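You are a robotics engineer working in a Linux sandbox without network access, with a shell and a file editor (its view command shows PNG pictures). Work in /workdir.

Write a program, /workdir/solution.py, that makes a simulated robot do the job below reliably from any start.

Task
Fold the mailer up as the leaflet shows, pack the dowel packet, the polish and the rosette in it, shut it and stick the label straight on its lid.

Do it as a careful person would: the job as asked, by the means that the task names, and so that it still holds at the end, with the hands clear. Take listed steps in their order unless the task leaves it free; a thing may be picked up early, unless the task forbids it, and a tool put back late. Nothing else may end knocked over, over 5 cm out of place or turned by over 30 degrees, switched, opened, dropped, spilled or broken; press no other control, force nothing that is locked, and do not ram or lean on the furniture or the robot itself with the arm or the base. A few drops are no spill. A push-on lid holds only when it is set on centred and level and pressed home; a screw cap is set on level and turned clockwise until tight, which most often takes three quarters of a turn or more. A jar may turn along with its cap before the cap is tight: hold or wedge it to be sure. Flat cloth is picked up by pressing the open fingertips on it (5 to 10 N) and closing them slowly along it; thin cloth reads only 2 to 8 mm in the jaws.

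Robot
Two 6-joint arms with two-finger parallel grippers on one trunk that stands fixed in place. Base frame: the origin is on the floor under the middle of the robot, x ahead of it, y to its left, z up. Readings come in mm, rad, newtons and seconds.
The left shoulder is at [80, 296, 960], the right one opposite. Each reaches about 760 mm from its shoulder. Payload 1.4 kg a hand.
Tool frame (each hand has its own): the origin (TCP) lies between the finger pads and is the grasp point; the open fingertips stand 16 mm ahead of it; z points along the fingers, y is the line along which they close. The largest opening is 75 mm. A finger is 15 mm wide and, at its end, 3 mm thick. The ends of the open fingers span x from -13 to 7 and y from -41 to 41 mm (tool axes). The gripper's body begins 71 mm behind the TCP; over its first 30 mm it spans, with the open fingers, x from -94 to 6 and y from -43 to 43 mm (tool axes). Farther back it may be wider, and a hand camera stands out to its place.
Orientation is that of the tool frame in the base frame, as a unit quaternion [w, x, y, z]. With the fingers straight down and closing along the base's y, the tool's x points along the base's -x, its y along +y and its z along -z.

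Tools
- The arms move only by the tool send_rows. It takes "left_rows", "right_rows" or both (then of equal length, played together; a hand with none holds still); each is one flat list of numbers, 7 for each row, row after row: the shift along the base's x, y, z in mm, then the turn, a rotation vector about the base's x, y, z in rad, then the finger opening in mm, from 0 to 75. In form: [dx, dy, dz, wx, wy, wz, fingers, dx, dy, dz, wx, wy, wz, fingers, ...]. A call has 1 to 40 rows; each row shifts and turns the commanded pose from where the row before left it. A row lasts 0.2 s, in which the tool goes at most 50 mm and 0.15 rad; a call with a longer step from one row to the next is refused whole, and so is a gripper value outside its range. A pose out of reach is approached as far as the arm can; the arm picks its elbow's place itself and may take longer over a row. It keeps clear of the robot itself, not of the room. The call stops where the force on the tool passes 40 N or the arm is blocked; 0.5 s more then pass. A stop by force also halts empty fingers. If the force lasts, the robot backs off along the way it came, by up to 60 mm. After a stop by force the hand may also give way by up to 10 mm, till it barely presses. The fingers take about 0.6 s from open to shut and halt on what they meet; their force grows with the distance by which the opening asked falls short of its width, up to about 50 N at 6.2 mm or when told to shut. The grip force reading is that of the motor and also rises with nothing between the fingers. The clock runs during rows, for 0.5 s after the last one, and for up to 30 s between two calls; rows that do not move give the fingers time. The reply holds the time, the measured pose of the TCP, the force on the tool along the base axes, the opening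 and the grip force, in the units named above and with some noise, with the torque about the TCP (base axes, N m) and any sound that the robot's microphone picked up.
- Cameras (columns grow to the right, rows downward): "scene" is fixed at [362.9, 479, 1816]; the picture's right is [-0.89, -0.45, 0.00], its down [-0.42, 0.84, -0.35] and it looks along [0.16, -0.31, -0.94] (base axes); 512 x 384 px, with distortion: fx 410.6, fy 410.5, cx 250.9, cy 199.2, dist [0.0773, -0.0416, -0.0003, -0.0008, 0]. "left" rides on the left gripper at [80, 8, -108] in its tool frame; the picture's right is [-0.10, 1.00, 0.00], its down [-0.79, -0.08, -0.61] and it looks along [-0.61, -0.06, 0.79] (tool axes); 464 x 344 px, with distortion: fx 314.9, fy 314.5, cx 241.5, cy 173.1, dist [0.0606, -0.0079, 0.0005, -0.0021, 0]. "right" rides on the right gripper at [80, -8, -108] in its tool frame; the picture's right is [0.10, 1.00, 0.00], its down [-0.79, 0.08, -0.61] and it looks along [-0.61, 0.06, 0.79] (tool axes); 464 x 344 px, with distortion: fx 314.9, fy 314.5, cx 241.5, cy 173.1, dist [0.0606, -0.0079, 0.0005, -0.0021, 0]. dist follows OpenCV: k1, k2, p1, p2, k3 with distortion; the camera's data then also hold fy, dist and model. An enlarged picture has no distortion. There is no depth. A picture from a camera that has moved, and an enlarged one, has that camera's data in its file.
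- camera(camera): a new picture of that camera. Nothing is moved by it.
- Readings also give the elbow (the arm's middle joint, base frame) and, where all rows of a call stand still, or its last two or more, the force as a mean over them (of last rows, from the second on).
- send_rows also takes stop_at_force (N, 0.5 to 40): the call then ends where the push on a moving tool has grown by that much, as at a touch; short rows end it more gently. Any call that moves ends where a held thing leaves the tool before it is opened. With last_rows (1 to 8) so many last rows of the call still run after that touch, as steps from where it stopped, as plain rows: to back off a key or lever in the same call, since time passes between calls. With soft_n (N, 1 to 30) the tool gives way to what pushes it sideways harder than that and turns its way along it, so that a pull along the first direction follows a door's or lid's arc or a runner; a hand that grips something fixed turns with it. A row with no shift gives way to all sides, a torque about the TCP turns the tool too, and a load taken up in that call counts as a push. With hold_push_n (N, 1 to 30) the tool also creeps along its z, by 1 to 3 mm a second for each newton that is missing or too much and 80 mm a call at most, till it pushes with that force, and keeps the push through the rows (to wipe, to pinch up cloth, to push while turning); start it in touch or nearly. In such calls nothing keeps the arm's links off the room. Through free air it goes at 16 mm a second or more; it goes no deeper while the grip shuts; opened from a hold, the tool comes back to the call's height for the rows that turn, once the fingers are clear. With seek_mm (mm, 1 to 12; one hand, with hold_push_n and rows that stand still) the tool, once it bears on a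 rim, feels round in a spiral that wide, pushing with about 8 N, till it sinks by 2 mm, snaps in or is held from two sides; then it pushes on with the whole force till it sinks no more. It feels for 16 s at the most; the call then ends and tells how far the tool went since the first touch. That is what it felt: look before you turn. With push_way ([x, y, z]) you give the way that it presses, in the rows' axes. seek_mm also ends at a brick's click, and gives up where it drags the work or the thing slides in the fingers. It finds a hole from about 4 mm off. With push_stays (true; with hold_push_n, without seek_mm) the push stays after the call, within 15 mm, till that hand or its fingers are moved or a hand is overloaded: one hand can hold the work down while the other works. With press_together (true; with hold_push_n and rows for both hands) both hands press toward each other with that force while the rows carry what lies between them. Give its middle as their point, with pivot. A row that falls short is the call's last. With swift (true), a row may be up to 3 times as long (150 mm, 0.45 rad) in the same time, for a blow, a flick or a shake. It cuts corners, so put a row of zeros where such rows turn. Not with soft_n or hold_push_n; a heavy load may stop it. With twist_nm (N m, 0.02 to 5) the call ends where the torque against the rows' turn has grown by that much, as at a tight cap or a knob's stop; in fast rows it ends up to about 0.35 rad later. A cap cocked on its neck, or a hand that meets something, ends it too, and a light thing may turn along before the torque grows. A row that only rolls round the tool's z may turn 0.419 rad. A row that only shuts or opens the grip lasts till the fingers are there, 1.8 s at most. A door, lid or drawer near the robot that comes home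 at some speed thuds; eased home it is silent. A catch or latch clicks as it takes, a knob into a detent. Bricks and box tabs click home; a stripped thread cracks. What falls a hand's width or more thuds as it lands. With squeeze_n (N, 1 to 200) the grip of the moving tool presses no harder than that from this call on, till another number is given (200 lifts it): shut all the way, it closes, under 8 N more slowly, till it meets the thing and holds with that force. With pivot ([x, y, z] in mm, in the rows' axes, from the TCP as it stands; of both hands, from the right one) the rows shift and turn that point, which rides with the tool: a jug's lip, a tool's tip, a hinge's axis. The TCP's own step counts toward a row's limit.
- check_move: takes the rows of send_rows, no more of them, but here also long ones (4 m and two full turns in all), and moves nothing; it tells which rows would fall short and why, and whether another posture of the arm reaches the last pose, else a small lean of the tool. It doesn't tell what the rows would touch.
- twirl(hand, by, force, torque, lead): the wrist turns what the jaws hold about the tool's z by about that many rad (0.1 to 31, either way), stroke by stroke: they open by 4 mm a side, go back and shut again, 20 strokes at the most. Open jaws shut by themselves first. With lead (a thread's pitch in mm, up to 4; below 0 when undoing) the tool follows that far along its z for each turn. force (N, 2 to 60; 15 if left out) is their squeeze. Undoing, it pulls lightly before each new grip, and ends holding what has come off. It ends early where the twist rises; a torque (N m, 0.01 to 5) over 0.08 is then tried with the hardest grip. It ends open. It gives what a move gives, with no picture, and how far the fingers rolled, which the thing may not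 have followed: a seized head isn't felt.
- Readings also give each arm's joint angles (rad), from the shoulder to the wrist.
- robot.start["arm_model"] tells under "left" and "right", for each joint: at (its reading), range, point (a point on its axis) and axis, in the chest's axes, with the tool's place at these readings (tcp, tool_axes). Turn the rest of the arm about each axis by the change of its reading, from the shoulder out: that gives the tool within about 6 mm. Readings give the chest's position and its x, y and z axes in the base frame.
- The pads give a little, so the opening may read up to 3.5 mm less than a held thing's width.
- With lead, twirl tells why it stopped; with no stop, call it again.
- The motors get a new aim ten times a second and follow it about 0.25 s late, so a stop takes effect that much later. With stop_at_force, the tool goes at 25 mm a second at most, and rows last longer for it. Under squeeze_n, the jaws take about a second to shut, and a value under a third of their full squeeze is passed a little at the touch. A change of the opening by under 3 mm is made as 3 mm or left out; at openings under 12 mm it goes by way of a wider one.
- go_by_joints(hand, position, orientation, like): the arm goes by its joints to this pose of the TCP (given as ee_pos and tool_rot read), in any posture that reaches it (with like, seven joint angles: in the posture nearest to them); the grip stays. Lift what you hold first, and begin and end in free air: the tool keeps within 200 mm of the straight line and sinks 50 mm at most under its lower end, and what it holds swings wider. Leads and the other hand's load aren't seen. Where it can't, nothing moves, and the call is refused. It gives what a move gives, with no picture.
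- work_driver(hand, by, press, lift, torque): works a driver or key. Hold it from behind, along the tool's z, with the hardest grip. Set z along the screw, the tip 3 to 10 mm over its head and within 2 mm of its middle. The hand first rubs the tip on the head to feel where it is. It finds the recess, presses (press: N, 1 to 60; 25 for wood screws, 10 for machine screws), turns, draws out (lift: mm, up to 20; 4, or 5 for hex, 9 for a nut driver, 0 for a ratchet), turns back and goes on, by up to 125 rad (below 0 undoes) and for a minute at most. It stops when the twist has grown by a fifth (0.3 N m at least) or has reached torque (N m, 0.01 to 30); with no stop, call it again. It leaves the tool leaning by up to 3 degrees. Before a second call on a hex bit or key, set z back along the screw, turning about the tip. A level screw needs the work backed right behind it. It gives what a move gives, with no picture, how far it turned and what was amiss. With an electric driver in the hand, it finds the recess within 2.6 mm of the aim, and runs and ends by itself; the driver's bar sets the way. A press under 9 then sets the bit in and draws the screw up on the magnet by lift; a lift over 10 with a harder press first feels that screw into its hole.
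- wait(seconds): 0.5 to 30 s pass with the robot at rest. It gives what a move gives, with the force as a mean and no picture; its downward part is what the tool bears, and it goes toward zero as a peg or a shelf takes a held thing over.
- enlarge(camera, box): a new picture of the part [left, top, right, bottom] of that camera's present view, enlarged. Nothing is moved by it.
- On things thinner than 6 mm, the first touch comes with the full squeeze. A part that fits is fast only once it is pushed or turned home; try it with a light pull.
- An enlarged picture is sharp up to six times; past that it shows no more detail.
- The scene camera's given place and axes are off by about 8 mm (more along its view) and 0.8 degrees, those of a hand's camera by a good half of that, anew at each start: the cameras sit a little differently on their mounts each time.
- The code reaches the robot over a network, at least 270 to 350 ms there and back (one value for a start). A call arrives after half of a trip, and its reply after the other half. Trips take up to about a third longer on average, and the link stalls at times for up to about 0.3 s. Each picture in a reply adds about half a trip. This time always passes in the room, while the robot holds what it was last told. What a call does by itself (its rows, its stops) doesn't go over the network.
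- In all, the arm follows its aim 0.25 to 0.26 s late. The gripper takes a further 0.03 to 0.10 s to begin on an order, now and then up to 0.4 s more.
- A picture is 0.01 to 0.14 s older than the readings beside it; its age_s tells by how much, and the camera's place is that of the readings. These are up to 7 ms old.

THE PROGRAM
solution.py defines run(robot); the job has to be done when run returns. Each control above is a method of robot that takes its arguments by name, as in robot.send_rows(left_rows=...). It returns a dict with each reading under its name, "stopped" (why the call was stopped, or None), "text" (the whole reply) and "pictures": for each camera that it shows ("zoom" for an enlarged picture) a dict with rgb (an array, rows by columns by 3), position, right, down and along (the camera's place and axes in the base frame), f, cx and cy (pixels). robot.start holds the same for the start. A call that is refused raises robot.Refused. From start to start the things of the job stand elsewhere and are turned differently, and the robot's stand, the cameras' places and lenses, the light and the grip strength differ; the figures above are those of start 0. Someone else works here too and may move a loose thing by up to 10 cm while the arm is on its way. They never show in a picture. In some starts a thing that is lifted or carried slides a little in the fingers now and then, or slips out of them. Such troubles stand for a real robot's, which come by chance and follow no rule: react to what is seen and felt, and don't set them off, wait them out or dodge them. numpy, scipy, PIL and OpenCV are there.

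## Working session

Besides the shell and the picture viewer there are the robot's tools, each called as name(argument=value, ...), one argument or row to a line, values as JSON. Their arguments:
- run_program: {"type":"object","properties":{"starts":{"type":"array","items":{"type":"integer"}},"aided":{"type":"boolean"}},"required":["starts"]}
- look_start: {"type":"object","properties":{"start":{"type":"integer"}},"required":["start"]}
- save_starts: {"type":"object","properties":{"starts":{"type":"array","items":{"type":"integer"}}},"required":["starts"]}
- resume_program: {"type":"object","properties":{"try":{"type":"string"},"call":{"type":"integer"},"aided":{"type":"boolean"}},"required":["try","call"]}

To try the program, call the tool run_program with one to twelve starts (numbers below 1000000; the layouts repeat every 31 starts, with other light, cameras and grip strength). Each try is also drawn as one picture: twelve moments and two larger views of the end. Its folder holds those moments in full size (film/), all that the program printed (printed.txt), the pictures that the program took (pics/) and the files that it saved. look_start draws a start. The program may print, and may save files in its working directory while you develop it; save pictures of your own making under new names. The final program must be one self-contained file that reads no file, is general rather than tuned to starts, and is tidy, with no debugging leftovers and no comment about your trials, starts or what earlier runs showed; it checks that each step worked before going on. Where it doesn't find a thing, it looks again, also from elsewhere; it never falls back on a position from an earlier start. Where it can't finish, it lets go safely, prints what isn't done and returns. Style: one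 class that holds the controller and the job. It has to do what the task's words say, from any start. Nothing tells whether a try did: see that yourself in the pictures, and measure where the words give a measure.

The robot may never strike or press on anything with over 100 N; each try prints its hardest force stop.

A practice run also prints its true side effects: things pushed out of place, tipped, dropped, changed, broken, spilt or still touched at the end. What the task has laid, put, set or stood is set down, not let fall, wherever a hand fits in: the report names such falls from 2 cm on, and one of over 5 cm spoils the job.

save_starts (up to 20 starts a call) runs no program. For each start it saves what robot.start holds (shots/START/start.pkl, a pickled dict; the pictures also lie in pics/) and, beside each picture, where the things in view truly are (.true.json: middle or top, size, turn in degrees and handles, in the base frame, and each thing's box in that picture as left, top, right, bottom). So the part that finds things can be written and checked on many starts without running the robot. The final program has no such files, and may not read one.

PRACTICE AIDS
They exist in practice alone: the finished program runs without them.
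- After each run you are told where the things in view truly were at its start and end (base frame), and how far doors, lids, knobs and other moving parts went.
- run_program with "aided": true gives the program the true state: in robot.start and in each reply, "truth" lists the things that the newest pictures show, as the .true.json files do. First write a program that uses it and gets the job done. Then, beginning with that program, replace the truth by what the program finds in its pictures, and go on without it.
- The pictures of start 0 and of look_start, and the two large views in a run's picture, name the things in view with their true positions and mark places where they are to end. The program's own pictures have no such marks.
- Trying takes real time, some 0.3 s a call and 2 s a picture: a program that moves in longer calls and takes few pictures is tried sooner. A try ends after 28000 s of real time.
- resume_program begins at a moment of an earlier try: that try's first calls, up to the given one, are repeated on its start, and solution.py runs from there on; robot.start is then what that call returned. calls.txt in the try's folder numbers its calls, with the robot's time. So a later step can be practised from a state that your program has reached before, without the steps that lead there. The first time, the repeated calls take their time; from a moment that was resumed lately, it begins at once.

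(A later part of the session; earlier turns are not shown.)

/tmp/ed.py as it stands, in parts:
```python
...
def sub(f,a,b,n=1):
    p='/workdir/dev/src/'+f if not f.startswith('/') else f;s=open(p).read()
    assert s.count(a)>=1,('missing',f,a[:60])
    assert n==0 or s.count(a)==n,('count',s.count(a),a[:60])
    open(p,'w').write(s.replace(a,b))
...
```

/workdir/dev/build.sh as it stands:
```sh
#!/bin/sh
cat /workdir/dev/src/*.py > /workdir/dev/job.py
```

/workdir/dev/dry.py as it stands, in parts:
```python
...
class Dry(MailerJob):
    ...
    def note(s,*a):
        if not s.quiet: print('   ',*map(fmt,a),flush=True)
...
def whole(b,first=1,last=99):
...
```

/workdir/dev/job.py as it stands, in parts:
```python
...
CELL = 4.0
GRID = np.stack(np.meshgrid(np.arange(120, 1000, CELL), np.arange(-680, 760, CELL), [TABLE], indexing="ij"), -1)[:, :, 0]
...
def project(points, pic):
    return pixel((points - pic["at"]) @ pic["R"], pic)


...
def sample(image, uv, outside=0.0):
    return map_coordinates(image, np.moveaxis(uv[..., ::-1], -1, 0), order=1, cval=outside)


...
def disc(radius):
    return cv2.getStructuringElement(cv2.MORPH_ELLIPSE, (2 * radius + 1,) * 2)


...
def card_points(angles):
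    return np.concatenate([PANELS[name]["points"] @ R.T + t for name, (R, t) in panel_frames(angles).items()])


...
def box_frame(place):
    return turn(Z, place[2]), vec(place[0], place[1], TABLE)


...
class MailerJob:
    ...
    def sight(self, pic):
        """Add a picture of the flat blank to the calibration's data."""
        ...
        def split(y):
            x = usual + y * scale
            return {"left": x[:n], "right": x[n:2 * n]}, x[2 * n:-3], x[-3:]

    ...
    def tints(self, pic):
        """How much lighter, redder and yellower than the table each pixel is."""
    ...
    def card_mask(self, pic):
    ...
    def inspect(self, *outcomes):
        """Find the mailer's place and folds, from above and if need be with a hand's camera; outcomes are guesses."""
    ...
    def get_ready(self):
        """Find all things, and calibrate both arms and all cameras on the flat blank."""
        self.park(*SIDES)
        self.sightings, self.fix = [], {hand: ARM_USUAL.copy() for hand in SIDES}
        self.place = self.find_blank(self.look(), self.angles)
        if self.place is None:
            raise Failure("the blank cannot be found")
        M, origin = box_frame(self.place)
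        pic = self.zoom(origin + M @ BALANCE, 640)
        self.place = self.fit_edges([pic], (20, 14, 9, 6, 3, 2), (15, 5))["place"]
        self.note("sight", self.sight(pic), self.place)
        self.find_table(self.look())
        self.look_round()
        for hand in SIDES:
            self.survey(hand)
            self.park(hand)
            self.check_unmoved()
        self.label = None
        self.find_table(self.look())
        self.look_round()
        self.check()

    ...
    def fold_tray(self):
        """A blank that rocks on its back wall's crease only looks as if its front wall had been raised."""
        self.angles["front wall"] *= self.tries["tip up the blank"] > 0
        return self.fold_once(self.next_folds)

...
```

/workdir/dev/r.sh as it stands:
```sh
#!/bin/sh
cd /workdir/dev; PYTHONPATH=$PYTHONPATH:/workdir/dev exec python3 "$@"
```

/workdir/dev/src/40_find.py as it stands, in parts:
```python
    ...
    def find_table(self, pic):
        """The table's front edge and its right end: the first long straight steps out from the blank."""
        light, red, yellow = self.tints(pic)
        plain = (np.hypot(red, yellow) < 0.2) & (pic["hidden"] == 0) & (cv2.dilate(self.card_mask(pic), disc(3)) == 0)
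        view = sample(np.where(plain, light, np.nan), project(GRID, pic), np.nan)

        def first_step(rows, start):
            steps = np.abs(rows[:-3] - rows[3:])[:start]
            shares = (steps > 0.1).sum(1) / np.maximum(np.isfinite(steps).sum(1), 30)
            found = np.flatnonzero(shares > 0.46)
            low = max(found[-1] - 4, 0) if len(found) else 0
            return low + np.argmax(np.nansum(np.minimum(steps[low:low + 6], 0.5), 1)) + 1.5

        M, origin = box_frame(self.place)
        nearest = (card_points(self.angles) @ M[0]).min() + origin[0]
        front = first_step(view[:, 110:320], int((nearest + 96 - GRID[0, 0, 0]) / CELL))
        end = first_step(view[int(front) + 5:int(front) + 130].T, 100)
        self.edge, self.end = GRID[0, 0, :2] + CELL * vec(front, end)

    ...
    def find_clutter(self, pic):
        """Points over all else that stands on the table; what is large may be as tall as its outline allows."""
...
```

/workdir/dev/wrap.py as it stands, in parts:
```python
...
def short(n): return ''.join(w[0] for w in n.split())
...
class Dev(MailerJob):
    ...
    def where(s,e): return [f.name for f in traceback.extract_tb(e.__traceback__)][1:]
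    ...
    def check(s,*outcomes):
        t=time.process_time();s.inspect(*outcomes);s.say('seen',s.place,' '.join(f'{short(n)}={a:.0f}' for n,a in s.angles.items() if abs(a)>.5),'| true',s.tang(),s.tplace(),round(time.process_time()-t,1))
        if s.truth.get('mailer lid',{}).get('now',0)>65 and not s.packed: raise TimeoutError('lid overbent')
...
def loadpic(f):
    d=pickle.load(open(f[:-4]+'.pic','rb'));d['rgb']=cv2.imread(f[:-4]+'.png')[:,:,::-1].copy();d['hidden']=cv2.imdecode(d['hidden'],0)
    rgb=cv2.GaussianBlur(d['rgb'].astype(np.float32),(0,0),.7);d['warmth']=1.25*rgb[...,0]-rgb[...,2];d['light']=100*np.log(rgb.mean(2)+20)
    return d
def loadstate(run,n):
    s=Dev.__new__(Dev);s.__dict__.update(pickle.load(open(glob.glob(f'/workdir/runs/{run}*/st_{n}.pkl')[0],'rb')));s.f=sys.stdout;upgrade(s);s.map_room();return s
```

```bash
cd /workdir/dev; cat > /tmp/x.py <<'E'
from wrap import *
rows=[]
for d in sorted(glob.glob('/workdir/runs/*_start*')):
    n=int(d.split('start')[1].split('_')[0])
    if int(os.path.basename(d).split('_')[0])<100 and n%31 not in(17,24,29): continue
    f=sorted(glob.glob(d+'/st_*.pkl'),key=lambda f:int(f.split('_')[-1][:-4]))
    if not f or not os.path.exists(d+'/p0006s.pic'): continue
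    try:
        k=int(f[0].split('_')[-1][:-4]);s=loadstate(os.path.basename(d)+'/../'+os.path.basename(d),k)
    except Exception as e: continue
    if k>60: continue
    P=[p for p in sorted(glob.glob(d+'/p00*s.pic')) if int(os.path.basename(p)[1:5])<=k]
    for p in P[-3:-1][:1]:
        pic=loadpic(p)
        light, red, yellow = s.tints(pic)
        plain = (np.hypot(red, yellow) < 0.2) & (pic["hidden"] == 0) & (cv2.dilate(s.card_mask(pic), disc(3)) == 0)
        view = sample(np.where(plain, light, np.nan), project(GRID, pic), np.nan)
        R=view[:,110:320];st=np.abs(R[:-3]-R[3:]);sh=(st>0.1).sum(1)/np.maximum(np.isfinite(st).sum(1),30)
        M, origin = box_frame(s.place);nearest = (card_points(s.angles) @ M[0]).min() + origin[0];start=int((nearest + 96 - 120) / CELL)
        i=int((s.edge-120)/4-1.5);o=np.delete(sh[:start],np.arange(max(i-4,0),i+5))
        print(os.path.basename(d),n%31,'edge',s.edge,'near',round(nearest),'share',sh[max(i-2,0):i+3].max().round(2),'other',o.max().round(2),'after',sh[i+5:start].max(initial=0).round(2))
        if n==86:
            print([(int(126+4*i),round(v,2)) for i,v in enumerate(sh[:start+12]) if v>.15],start)
            cv2.imwrite('/workdir/pics/a.png',cv2.resize(np.nan_to_num(128+200*view,nan=0).clip(0,255).astype(np.uint8)[::-1,::-1],None,fx=3,fy=3,interpolation=0))
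E
./r.sh /tmp/x.py 2>&1 | sed 's/np.float[0-9]*//g' | tail -50
```

```text
100_start37 6 edge 358.0 near 361 share 0.85 other 0.72 after 0.0
100_start53 22 edge 294.0 near 296 share 1.0 other 0.52 after 0.04
100_start54 23 edge 262.0 near 301 share 0.96 other 0.77 after 0.02
100_start59 28 edge 298.0 near 279 share 1.0 other 0.77 after 0.02
100_start61 30 edge 302.0 near 355 share 1.0 other 0.98 after 0.1
100_start65 3 edge 258.0 near 382 share 1.0 other 0.97 after 0.06
100_start66 4 edge 246.0 near 241 share 0.93 other 0.33 after 0.07
100_start69 7 edge 306.0 near 280 share 0.81 other 0.81 after 0.01
100_start71 9 edge 358.0 near 371 share 0.95 other 0.9 after 0.1
100_start74 12 edge 302.0 near 294 share 0.8 other 0.33 after 0.02
101_start36 5 edge 234.0 near 165 share 0.97 other 0.4 after 0.0
101_start37 6 edge 358.0 near 361 share 0.85 other 0.71 after 0.0
101_start51 20 edge 258.0 near 327 share 0.88 other 1.0 after 0.05
101_start53 22 edge 294.0 near 296 share 1.0 other 0.53 after 0.04
101_start54 23 edge 262.0 near 301 share 0.96 other 0.78 after 0.02
101_start59 28 edge 298.0 near 279 share 1.0 other 0.77 after 0.03
101_start61 30 edge 302.0 near 355 share 1.0 other 0.97 after 0.09
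101_start65 3 edge 258.0 near 382 share 1.0 other 0.96 after 0.06
101_start66 4 edge 246.0 near 241 share 0.94 other 0.33 after 0.07
101_start69 7 edge 306.0 near 280 share 0.8 other 0.79 after 0.01
101_start71 9 edge 358.0 near 371 share 0.95 other 0.91 after 0.1
101_start74 12 edge 302.0 near 294 share 0.78 other 0.34 after 0.02
102_start37 6 edge 358.0 near 361 share 0.85 other 0.72 after 0.0
102_start69 7 edge 306.0 near 280 share 0.79 other 0.81 after 0.01
102_start71 9 edge 358.0 near 371 share 0.95 other 0.86 after 0.1
103_start53 22 edge 294.0 near 296 share 1.0 other 0.53 after 0.04
103_start54 23 edge 262.0 near 301 share 0.96 other 0.77 after 0.02
103_start59 28 edge 298.0 near 279 share 1.0 other 0.77 after 0.03
103_start61 30 edge 302.0 near 355 share 1.0 other 0.98 after 0.11
103_start63 1 edge 262.0 near 246 share 0.65 other 1.0 after 0.02
103_start66 4 edge 246.0 near 241 share 0.94 other 0.37 after 0.07
103_start69 7 edge 306.0 near 280 share 0.79 other 0.79 after 0.01
103_start70 8 edge 286.0 near 240 share 1.0 other 0.44 after 0.01
103_start75 13 edge 350.0 near 333 share 1.0 other 0.24 after 0.03
103_start76 14 edge 346.0 near 340 share 0.91 other 0.82 after 0.04
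103_start77 15 edge 294.0 near 228 share 1.0 other 0.31 after 0.0
103_start80 18 edge 310.0 near 344 share 1.0 other 0.78 after 0.06
104_start72 10 edge 194.0 near 196 share 0.63 other 0.33 after 0.0
104_start73 11 edge 198.0 near 311 share 0.86 other 0.21 after 0.21
104_start78 16 edge 206.0 near 276 share 0.9 other 0.3 after 0.21
104_start79 17 edge 406.0 near 417 share 1.0 other 0.98 after 0.08
104_start81 19 edge 302.0 near 340 share 1.0 other 0.97 after 0.02
104_start83 21 edge 358.0 near 373 share 1.0 other 0.84 after 0.06
104_start86 24 edge 126.0 near 377 share 0.0 other 0.45 after 0.45
[(206, (0.21)), (210, (0.27)), (214, (0.29)), (218, (0.23)), (222, (0.21)), (226, (0.18)), (230, (0.15)), (354, (0.2)), (358, (0.3)), (362, (0.41)), (366, (0.43)), (370, (0.33)), (374, (0.3)), (378, (0.3)), (382, (0.29)), (386, (0.32)), (390, (0.25)), (394, (0.34)), (398, (0.45)), (402, (0.45)), (406, (0.23)), (410, (0.16))] 88
104_start87 25 edge 246.0 near 228 share 0.97 other 0.24 after 0.04
104_start88 26 edge 298.0 near 288 share 1.0 other 0.34 after 0.01
104_start89 27 edge 258.0 near 284 share 0.97 other 0.88 after 0.03
104_start93 0 edge 346.0 near 331 share 1.0 other 0.61 after 0.01
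104_start95 2 edge 290.0 near 239 share 1.0 other 0.35 after 0.0
```

View /workdir/pics/a.png

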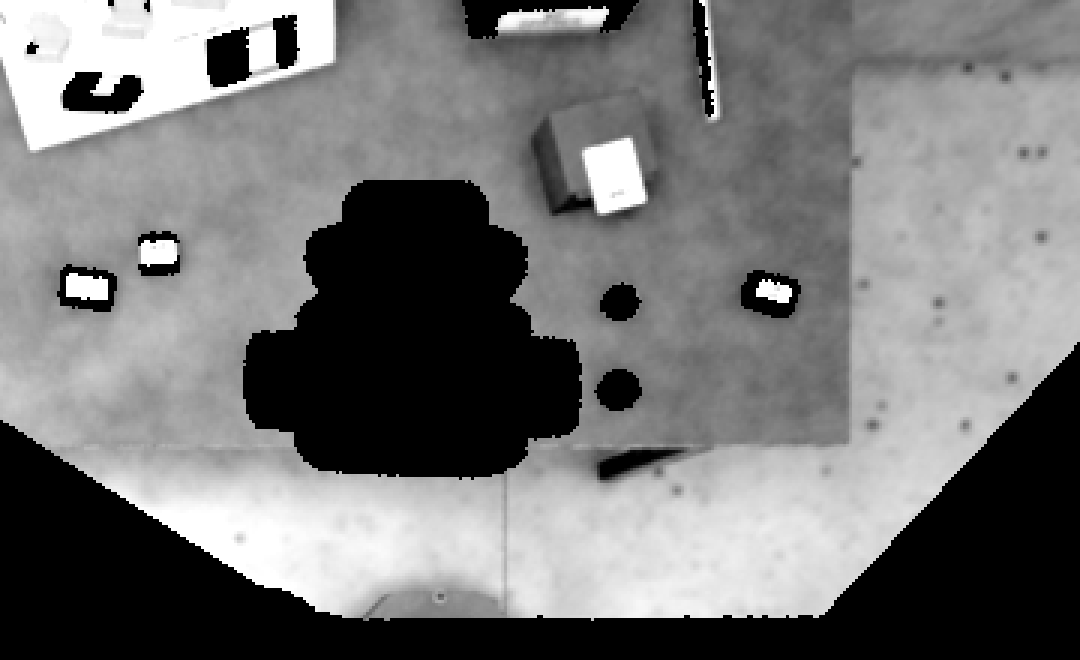

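```bash
cd /workdir/dev; cat > /tmp/p1.py <<'E'
import sys; sys.path.insert(0,'/workdir/dev')
from ed import *
sub('40_find.py','def first_step(rows, start):','def first_step(rows, start, certain):')
sub('40_find.py','found = np.flatnonzero(shares > 0.46)','found = np.flatnonzero(shares > (min(0.36, 0.8 * shares.max()) if certain else 0.46))')
sub('40_find.py','first_step(view[:, 110:320], int((nearest + 96 - GRID[0, 0, 0]) / CELL))','first_step(view[:, 95:320], int((nearest + 96 - GRID[0, 0, 0]) / CELL), True)')
sub('40_find.py','int(front) + 130].T, 100)','int(front) + 130].T, 100, False)')
sub('40_find.py','''the first long straight steps out from the blank."""''','''the first long straight steps out from the blank.

        Only the front edge is certain to be in view."""''')
E
python3 /tmp/p1.py; sh build.sh; cat > /tmp/x.py <<'E'
from wrap import *
for d in sorted(glob.glob('/workdir/runs/10[0-4]_start*')):
    f=sorted(glob.glob(d+'/st_*.pkl'),key=lambda f:int(f.split('_')[-1][:-4]))
    if not f or not os.path.exists(d+'/p0006s.pic'): continue
    k=int(f[0].split('_')[-1][:-4])
    if k>60: continue
    s=loadstate(os.path.basename(d),k);e=s.edge,s.end;o=[]
    for p in [p for p in sorted(glob.glob(d+'/p00*s.pic')) if int(os.path.basename(p)[1:5])<=k]:
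        pic=loadpic(p)
        if pic['f']<450: s.find_table(pic);o.append((int(s.edge),int(s.end)))
    if any(abs(a-e[0])>9 or abs(b-e[1])>12 for a,b in o): print(os.path.basename(d),e,o)
E
cat > /tmp/y.py <<'E'
from dry import *
b=Dry(loadstate('104_start79',400),quiet=True);print('79',end=' ');whole(b,1,2)
b=loadstate('104_start86',55);p=loadpic('/workdir/runs/104_start86/p0054s.pic');b.find_table(p);b.find_clutter(p);print('86',b.edge,end=' ');whole(Dry(b),1,2)
E
cat > /tmp/z.py <<'E'
from dry import *
for r,n in(('104_start73',534),('104_start81',478),('104_start88',402),('104_start95',426),('104_start93',80),('104_start89',559)):
    b=Dry(loadstate(r,n),quiet=True);print(r,end=' ')
    for i in range(3):
        k=len(b.lines);b.marked='';b.fold_tray()
        print(short(b.marked),b.lines[k:],b.place.round(),end=' ',flush=True)
    print()
E
((./r.sh /tmp/x.py; ./r.sh /tmp/z.py) > /tmp/a.txt 2>&1 &  ./r.sh /tmp/y.py > /tmp/b.txt 2>&1; wait); cat /tmp/a.txt /tmp/b.txt | sed 's/np.float[0-9]*//g' | cut -c1-420
```

```text
100_start36 ((234.0), (-490.0)) [(250, -502), (250, -502), (250, -502), (234, -490), (234, -490)]
100_start54 ((262.0), (-386.0)) [(246, -374), (246, -374), (246, -374), (262, -386), (262, -386)]
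100_start61 ((302.0), (-442.0)) [(282, -438), (282, -438), (282, -438), (302, -442), (302, -442)]
100_start66 ((246.0), (-486.0)) [(258, -546), (254, -546), (254, -546), (246, -486), (246, -486)]
100_start71 ((358.0), (-434.0)) [(346, -490), (346, -490), (346, -490), (358, -434), (358, -434)]
100_start74 ((302.0), (-398.0)) [(314, -398), (314, -398), (314, -398), (302, -398), (302, -398)]
101_start36 ((234.0), (-490.0)) [(250, -502), (250, -502), (250, -502), (234, -490), (234, -490)]
101_start54 ((262.0), (-382.0)) [(246, -374), (246, -374), (246, -374), (262, -382), (262, -386)]
101_start61 ((302.0), (-442.0)) [(282, -438), (282, -438), (282, -438), (302, -442), (302, -442)]
101_start66 ((246.0), (-486.0)) [(258, -546), (254, -546), (254, -546), (246, -486), (246, -486)]
101_start71 ((358.0), (-434.0)) [(346, -490), (346, -490), (346, -490), (358, -434), (358, -434)]
101_start74 ((302.0), (-398.0)) [(314, -398), (314, -398), (314, -398), (302, -398), (302, -398)]
102_start71 ((358.0), (-434.0)) [(346, -490), (346, -490), (346, -490), (358, -434), (358, -434)]
103_start54 ((262.0), (-386.0)) [(246, -374), (246, -374), (246, -374), (262, -386), (262, -386)]
103_start61 ((302.0), (-442.0)) [(282, -438), (282, -438), (282, -438), (302, -442), (302, -442)]
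103_start66 ((246.0), (-486.0)) [(258, -546), (254, -546), (254, -546), (246, -486), (246, -486)]
103_start70 ((286.0), (-502.0)) [(314, -498), (314, -498), (314, -498), (286, -502), (286, -502)]
103_start75 ((350.0), (-378.0)) [(338, -398), (338, -398), (338, -398), (350, -378), (350, -378)]
103_start76 ((346.0), (-338.0)) [(358, -346), (358, -346), (358, -346), (346, -338), (346, -338)]
103_start77 ((294.0), (-390.0)) [(282, -398), (282, -398), (282, -398), (294, -390), (294, -390)]
104_start72 ((194.0), (-658.0)) [(190, -662), (190, -662), (190, -666), (194, -658), (194, -346)]
104_start73 ((198.0), (-546.0)) [(202, -562), (202, -562), (202, -562), (198, -546), (198, -546)]
104_start87 ((246.0), (-674.0)) [(258, -674), (258, -674), (258, -674), (246, -674), (246, -674)]
104_start88 ((298.0), (-474.0)) [(302, -498), (302, -498), (302, -498), (298, -474), (298, -474)]
104_start93 ((346.0), (-330.0)) [(330, -322), (330, -322), (330, -322), (346, -330), (346, -330)]
104_start95 ((290.0), (-482.0)) [(306, -482), (306, -482), (306, -482), (290, -482), (290, -482)]
104_start73 ltlow ['l 2'] [399. 144. -78.] ltrow ['r 7'] [399. 144. -78.] r [] [504. 129. -63.] 
104_start81 ltrow ['r 3'] [ 394.  170. -107.] r [] [409. 185. -92.] ctrow ['r 9'] [409. 185. -92.] 
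104_start88 ltlow ['l 1'] [371. 230. -90.] ctlow ['l 5'] [371. 230. -90.] ltrow ['r 4'] [371. 230. -90.] 
104_start95 ltrow ['r 10'] [390. 155. -69.] ctrow ['r 5'] [390. 155. -69.] r [] [420. 155. -84.] 
104_start93 ltl ['r 5'] [ 396.  321. -169.] tutb ['r 10'] [ 396.  321. -169.] putbw ['r 8'] [ 396.  321. -169.] 
104_start89 ltrow ['r -3'] [405. 328. -96.] r [] [420. 268. -96.] ltlow ['l 3'] [420. 268. -96.] 
79   btrwb:r 9  titrfe:r 13  stbwu:r 12  stfwu:r 10  ltlow:l 3  ctlow:l 2 @1[456, 208, 287]  ltrow:r 8  ctrow:r -0  rtlow:l 1  ltlb:r 8  rtrow:r 4  stlw:l 14  stlw:l 14  strw:l 14  strw:l 14 <futt>  | 1116s cpu 78
86 398.0  @2[543, 179, 14]  ltl:l 8  tutb:l 10  putbw:l 9  rtbw:l -6  rtfw:r 2 @1[438, 194, -91]  titlbe:l -0  titlfe:l 11  titrbe:r 10  titrfe:r 13  stbwu:r 13  stfwu:r 12  ltlow:l 2  ctlow:l 9 @1[453, 239, -84]  ltrow:r 10  ctrow:r 8  rtlow:l 9  rtrow:r 4  stlw:l 14  stlw:l 14  strw:l 14  strw:l 13 <futt>  | 1571s cpu 194
```

```bash
cd /workdir/dev; ./l.sh 104_start87 905 925 220 | grep -v "^ \|extra" | sed 's/((/\n   /' | cut -c1-200 | head -16; ./l.sh 104_start88 924 940 220 | grep -v "^ \|extra" | cut -c1-200 | head -12; sed -n '/def clamps/,/^    def /p' src/50_plan.py; sed -n '/def go(/,/^    def /p;/def travel/,/^    def /p' src/20_arm.py; grep -h -A1 "fold fold the right wing [0-9-]" /workdir/runs/10[34]_start*/log.txt | grep "\] plan" | cut -c1-150
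```

```text
[906] match 1 75.7 190.2 ['left wing']
[908] match 2 73.7 416.8 []
[908] seen [415.6,39.0,-125.0] bw=90 l=-3 t=68 lw=92 | true lw=92 l=-2 bw=89 t=67 
   [423.0,37.0,743.0],-125.0),([420.0,40.0,741.0],-125.0)) 1.9
[908] MARK fold the left wing t 2906.2 cpu 447 11:49
[908] fold fold the right wing 12.0
[908] plan right (1.0,31,(42,42),45) 12.0 [-89.7,-24.0,42.0] [0.0,0.6,-0.8] [-1.0,0.0,0.0] 26.0 0.0
[911] refine left [-1.3,0.1,-3.3] 146.3 239
[914] FAILURE the left hand missed its hold ['shut_once','fold_once','carry_out','take_hold']
[916] match 1 32.0 40.6 []
[919] match 2 64.7 372.3 []
[919] seen [427.7,25.5,-133.0] bw=90 l=-3 t=70 lw=89 | true lw=92 l=-2 bw=89 t=67 
   [435.0,23.0,743.0],-133.0),([432.0,26.0,741.0],-133.0)) 4.1
[919] fold fold the right wing 14.8
[919] plan right (1.0,31,(42,42),45) 14.8 [-89.7,-12.0,42.0] [0.0,0.8,-0.6] [-1.0,0.0,0.0] 26.0 0.0
[923] refine left [-0.3,-0.9,-2.7] 121.5 197
[924] match 2 75.1 456.0 []
[924] seen [407.3,106.9,-128.2] bw=90 l=-2 t=64 lw=90 | true bw=89 lw=89 l=-1 t=65 rw=1 (([410.0,97.0,743.0],-128.0),([407.0,99.0,741.0],-128.0)) 1.2
[924] MARK fold the left wing t 2872.5 cpu 374 11:46
[924] fold fold the right wing 11.0
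[924] plan right (2.0,31,(52,52),45) 11.0 [-89.7,-24.0,42.0] [0.0,0.6,-0.8] [-1.0,0.0,0.0] 26.0 0.0
[928] refine left [-0.0,-0.3,-2.5] 148.5 235
[931] FAILURE the left hand missed its hold ['shut_once','fold_once','carry_out','take_hold']
[933] match 1 76.8 229.9 []
[933] seen [422.8,92.6,-137.2] bw=90 t=62 lw=90 | true  (([423.0,84.0,743.0],-137.0),([421.0,87.0,741.0],-137.0)) 0.7
[933] fold fold the right wing 13.8
[933] plan right (2.0,31,(32,32),315) 13.8 [-89.7,0.0,42.0] [0.0,0.8,-0.6] [-1.0,0.0,0.0] 26.0 0.0
[935] refine left [0.8,-0.9,-1.3] 101.1 153
    def clamps(sides=(), front=False, lid=None):
        """Ways to hold finished walls, or a lid with this frame by an edge, between the jaws; and their level."""
        if lid:
            found = [(lid[0] @ vec(s * 66, y, CARD / 2) + lid[1], -85 * R[:, 2], R, abs(slope - 35) / 10 + (165 - y) / 10)
                     for s, y, slope, flip in product((1, -1), (145, 155, 165), range(15, 60, 10), (1, -1))
                     for R in [lid[0] @ tool_axes(vec(-s * cos(slope), -sin(slope), 0), flip * Z)] if R[2, 0] > 0 or y < 150]
        else:
            spots = [(vec(SIDES[side] * 89.7, y, 42), X) for side, y in product(sides, range(-30, 13, 6))]
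            spots += [(vec(s * x, -51.6, 42), Y) for x in range(22, 65, 7) for s in (1, -1) if front]
            found = [(tip + up * Z, (28 - up) * Z - 40 * R[:, 2] * [1, 1, 0] if front else 25 * (Z - R[:, 2]), R,
                      abs(lean) / 20 + (up if front else 5))
                     for (tip, across), up, lean, flip in product(spots, (0, 4) if front else (0,), range(-60, 61, 5), (1, -1))
                     for R in [pusher(across, 0, lean, flip)]]
        tips, backs, Rs, costs = (np.array(part) for part in zip(*found))
        return dict(tip=np.stack([tips, tips + backs], 1), R=np.stack([Rs, Rs], 1), opening=np.full((len(tips), 2), CLAMP),
                    cost=costs, pressed=0 * costs), 300 if lid else 60

    @staticmethod
    def props(count=12000):
    def travel(self, hand, goal, opening=None, load=0.0):
        """Go by the joints through free air; a load reaches that far round the fingertips."""
        opening = self.grip[hand] if opening is None else opening
        for margin in (25, 45, 60):
            route = self.free_route(hand, goal, opening, load, margin)
            self.away = [other for other in self.away if other != hand] + [hand]
            path = [(q, opening, None) for a, b in zip(route, route[1:]) for q in line(a, b, 0.075)]
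            plan, before = self.track(hand, path), self.joints(hand)
            empty = self.width(hand) < self.grip[hand] + 3
            if self.play(hand, plan + plan[-1:], **dict(squeeze_n=200) if empty else {}):
                return self.learn_friction(hand, before, 25)
        raise Failure(f"the {hand} arm met something on its way")

    def go(self, hand, tip, R, opening=None, load=0.0):
    def go(self, hand, tip, R, opening=None, load=0.0):
        self.travel(hand, self.inverse(hand, tip, R), opening, load)

    def parking(self, hand):
[874] plan right (1.7, 31, (35, 55), 315) 11.3 [-89.7, -24.0, 42.0] [0.0, 0.6, -0.8] [-1.0, 0.0, 0.0] 26.0 0.0
[1044] plan right (1.0, 31, (42, 25), 45) 13.5 [-43.0, -51.6, 42.0] [0.1, 0.0, -1.0] [0.0, 1.0, 0.0] 26.0 0.0
[952] plan right (1.0, 31, (42, 42), 45) 11.5 [-89.7, -18.0, 42.0] [0.0, 0.8, -0.6] [-1.0, 0.0, 0.0] 26.0 0.0
[1001] plan right (0.0, 31, (42, 25), 180) 7.8 [-89.7, -6.0, 42.0] [0.0, 0.7, -0.7] [-1.0, 0.0, 0.0] 26.0 0.0
[923] plan right (1.0, 31, (42, 42), 45) 12.0 [-89.7, -24.0, 42.0] [0.0, 0.6, -0.8] [-1.0, 0.0, 0.0] 26.0 0.0
[1146] plan right (1.0, 31, (42, 42), 45) 12.0 [-89.7, -24.0, 42.0] [0.0, 0.6, -0.8] [-1.0, 0.0, 0.0] 26.0 0.0
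[1039] plan right (1.0, 31, (42, 42), 45) 12.0 [-89.7, -24.0, 42.0] [0.0, 0.6, -0.8] [-1.0, 0.0, 0.0] 26.0 0.0
[978] plan right (1.7, 31, (35, 55), 315) 11.3 [-89.7, -24.0, 42.0] [0.0, 0.6, -0.8] [-1.0, 0.0, 0.0] 26.0 0.0
[988] plan right (2.433333333333333, 42, (35, 55), 225) 11.2 [-89.7, -24.0, 42.0] [0.0, 0.6, -0.8] [-1.0, 0.0, 0.0] 26.0 0.0
[997] plan right (2.7333333333333334, 42, (32, 32), 315) 12.3 [-89.7, -24.0, 42.0] [0.0, 0.6, -0.8] [-1.0, 0.0, 0.0] 26.0 0.0
[1080] plan right (2.0, 31, (32, 32), 315) 11.0 [-89.7, -24.0, 42.0] [0.0, 0.6, -0.8] [-1.0, 0.0, 0.0] 26.0 0.0
[898] plan right (1.0, 31, (42, 42), 45) 12.2 [-89.7, -24.0, 42.0] [0.0, 0.6, -0.8] [-1.0, 0.0, 0.0] 26.0 0.0
[932] plan right (1.0666666666666667, 15, (42, 25), 0) 15.6 [-89.7, -18.0, 42.0] [0.0, 0.6, -0.8] [-1.0, 0.0, 0.0] 26.0 0.0
[908] plan right (1.0, 31, (42, 42), 45) 12.0 [-89.7, -24.0, 42.0] [0.0, 0.6, -0.8] [-1.0, 0.0, 0.0] 26.0 0.0
[919] plan right (1.0, 31, (42, 42), 45) 14.8 [-89.7, -12.0, 42.0] [0.0, 0.8, -0.6] [-1.0, 0.0, 0.0] 26.0 0.0
[924] plan right (2.0, 31, (52, 52), 45) 11.0 [-89.7, -24.0, 42.0] [0.0, 0.6, -0.8] [-1.0, 0.0, 0.0] 26.0 0.0
[933] plan right (2.0, 31, (32, 32), 315) 13.8 [-89.7, 0.0, 42.0] [0.0, 0.8, -0.6] [-1.0, 0.0, 0.0] 26.0 0.0
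[1043] plan right (2.0, 31, (32, 32), 270) 11.1 [-43.0, -51.6, 42.0] [0.3, 0.0, -0.9] [0.0, -1.0, 0.0] 26.0 0.0
[909] plan right (2.0, 31, (32, 32), 315) 11.0 [-89.7, -24.0, 42.0] [0.0, 0.6, -0.8] [-1.0, 0.0, 0.0] 26.0 0.0
```

```bash
cd /workdir/dev; cat build.sh; cat > clean.py <<'E'
"""job.py -> final.py without the development hooks"""
import ast,re,sys
src=open('/workdir/dev/job.py').read();tree=ast.parse(src);L=src.split('\n');drop=set()
for n in ast.walk(tree):
    if isinstance(n,ast.Expr) and isinstance(n.value,ast.Call) and isinstance(f:=n.value.func,ast.Attribute) and getattr(f.value,'id','')=='self' and f.attr in('note','st','peek','watch','closeup','spy','mark'):
        drop|=set(range(n.lineno-1,n.end_lineno))
out='\n'.join(l for i,l in enumerate(L) if i not in drop).replace('self.check(','self.inspect(')
for a,b in [('self.note("sight", self.sight(pic), self.place)','self.sight(pic)')]: assert a not in src
open('/workdir/dev/final.py','w').write(out)
tree=ast.parse(out)
# unused names
for fn in ast.walk(tree):
    if isinstance(fn,ast.FunctionDef):
        st={n.id for n in ast.walk(fn) if isinstance(n,ast.Name) and isinstance(n.ctx,ast.Store)}|{a.arg for a in fn.args.args}
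        ld={n.id for n in ast.walk(fn) if isinstance(n,ast.Name) and isinstance(n.ctx,ast.Load)}
        if u:=st-ld-{'_'}: print('unused in',fn.name,u)
        if len(re.findall(r'\b'+fn.name+r'\b',out))<2: print('never called',fn.name)
top=[t.id for n in tree.body if isinstance(n,ast.Assign) for x in n.targets for t in ast.walk(x) if isinstance(t,ast.Name)]+[(a.asname or a.name) for n in tree.body if isinstance(n,(ast.Import,ast.ImportFrom)) for a in n.names]
print('unused globals',[t for t in top if len(re.findall(r'\b'+t+r'\b',out))<2])
attrs={n.attr for n in ast.walk(tree) if isinstance(n,ast.Attribute) and getattr(n.value,'id','')=='self'}
stored={n.attr for n in ast.walk(tree) if isinstance(n,ast.Attribute) and getattr(n.value,'id','')=='self' and isinstance(n.ctx,ast.Store)}|{n.name for n in ast.walk(tree) if isinstance(n,ast.FunctionDef)}
loaded={n.attr for n in ast.walk(tree) if isinstance(n,ast.Attribute) and isinstance(n.ctx,ast.Load)}
print('undefined attrs',attrs-stored,'never read',{a for a in attrs if a not in loaded})
keys={k.arg for n in ast.walk(tree) if isinstance(n,ast.Call) and getattr(n.func,'id','')=='dict' for k in n.keywords if k.arg}
print('keys never read',[k for k in keys if f'"{k}"' not in out])
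print(len(out.split('\n')),'lines; longest',max(map(len,out.split('\n'))),[i+1 for i,l in enumerate(out.split('\n')) if len(l)>140])
E
grep -n "self.note(" src/*.py | grep -v "self.note(\"[a-zA-Z? ]*\", [a-z_, .\[\]\"0-9]*)$" | grep "self\.[a-z_]*(.*self\.[a-z_]*(" | cut -c1-150
cat > /tmp/p1.py <<'E'
import sys; sys.path.insert(0,'/workdir/dev')
from ed import *
sub('80_job.py','''        self.note("sight", self.sight(pic), self.place)
''','''        self.sight(pic)
''')
E
python3 /tmp/p1.py; sh build.sh; python3 clean.py
```

```text
#!/bin/sh
cat /workdir/dev/src/*.py > /workdir/dev/job.py
src/20_arm.py:271:        self.note("NOT SETTLED", hand, self.error(hand))
src/45_inspect.py:181:        self.note("wedged", seen, fit["angles"]["lid"], fit["angles"]["tuck"], fit["hit"].sum(), len(fit["hit"]), "prop", self.t
src/80_job.py:23:        self.note("sight", self.sight(pic), self.place)
src/80_job.py:322:                self.note("FAILURE", error, self.where(error))
never called __init__
unused in outline {'self'}
unused in survey {'cost'}
unused in next_flaps {'best'}
unused globals []
undefined attrs set() never read set()
keys never read ['hue', 'squeeze_n', 'white', 'gap']
2861 lines; longest 143 [2017]
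```

```bash
cd /workdir/dev; sed -n 1,22p src/10_head.py; sed -n '/def call(/,/^    def /p;/def play(/,/^    def /p;/def park(/,$p' src/20_arm.py; grep -n "hue\|white\|\"match\"\|match=" src/40_find.py | cut -c1-170
```

```text
"""Fold a mailer from its flat blank, pack three things in it, shut it and label it.

Units are mm, N and degrees; joint angles are in rad. Poses are those of the true fingertips. The box's own frame
has its origin under the middle of the base, x to the right of the box, y toward the lid and z up.
"""
import re
from collections import Counter
from functools import partial
from itertools import product, repeat

import cv2
import numpy as np
from scipy.ndimage import distance_transform_edt, map_coordinates, uniform_filter1d
from scipy.optimize import least_squares
from scipy.sparse import csr_matrix
from scipy.sparse.csgraph import dijkstra
from scipy.spatial import cKDTree
from scipy.spatial.distance import cdist
from scipy.spatial.transform import Rotation

TABLE = 740.0
CARD = 3.0
    def call(self, name, **args):
        try:
            reply = getattr(self.robot, name)(**args)
        except self.robot.Refused as refusal:
            self.aim = {hand: self.links(hand) for hand in SIDES}
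            raise Failure(f"the robot refused a call ({refusal})") from None
        if "left_ee_pos" in reply:
            self.now = reply
            self.clicks += "click" in reply["text"]
        return reply

    def play(self, hand, plan, **options):
    def play(self, hand, plan, **options):
        """Send a list of (commanded joint angles, opening); tells whether the hand got to its end."""
        for first in range(0, len(plan), 40):
            commands, openings = zip((self.command[hand], None), *plan[first:first + 40])
            poses = [self.forward(hand, command)[:2] for command in commands]
            rows = [float(value) for (p0, R0), (p1, R1), opening in zip(poses, poses[1:], openings[1:])
                    for value in (*(p1 - p0), *log(R1 @ R0.T), opening)]
            reply = self.call("send_rows", **{hand + "_rows": rows}, **options)
            self.command[hand], self.grip[hand] = commands[-1], openings[-1]
            if reply["stopped"]:
                # A stop makes both arms slack, so one that was pressing has to press again.
                other = OTHER[hand]
                command, aim = self.command[other], self.aim[other]
                self.resync(hand)
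                self.resync(other)
                if np.abs(command - aim).max() > 0.07:
                    self.aim[other] = aim
                    self.play(other, [(q, self.grip[other]) for q in np.linspace(self.command[other], command, 10)[1:]])
                return False
            if short := re.search(r"out of reach.*?row (\d+).*?short by ([\d.]+) mm", reply["text"]):
                row = int(short[1])
                share = min(float(short[2]) / (np.linalg.norm(poses[row][0] - poses[row - 1][0]) + 0.1), 1)
                self.resync(hand)
                self.command[hand] = commands[row] + (commands[row - 1] - commands[row]) * share
                return False
        return True

    def resync(self, hand):
    def park(self, *hands):
        """Take these hands aside, the one that moved last first."""
        for hand in [hand for hand in self.away[::-1] if hand in hands]:
            try:
                self.go(hand, *self.parking(hand))
            except Failure:
                tip, R = self.pose(hand)
                self.move(hand, (tip + 35 * (Z - R[:, 2]),), step=8)
                self.go(hand, *self.parking(hand))
            self.away.remove(hand)
            self.fix[hand][6:9] -= self.corrected[hand]
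            self.corrected[hand] = 0 * Z

120:            hue = np.degrees(np.arctan2(yellow[coloured].mean(), red[coloured].mean()))
121:            white = (inside & (light > 0.8) & (red + yellow < 0.35)).sum() / inside.sum()
122:            name = "polish" if hue < 25 else "dowel packet" if hue > 66 or white > 0.15 else "rosette"
128:                if match > found.get(name, {}).get("match", 0.6):
129:                    found[name] = dict(match=match, middle=middle, yaw=yaw, points=points, hue=hue, white=white)
```

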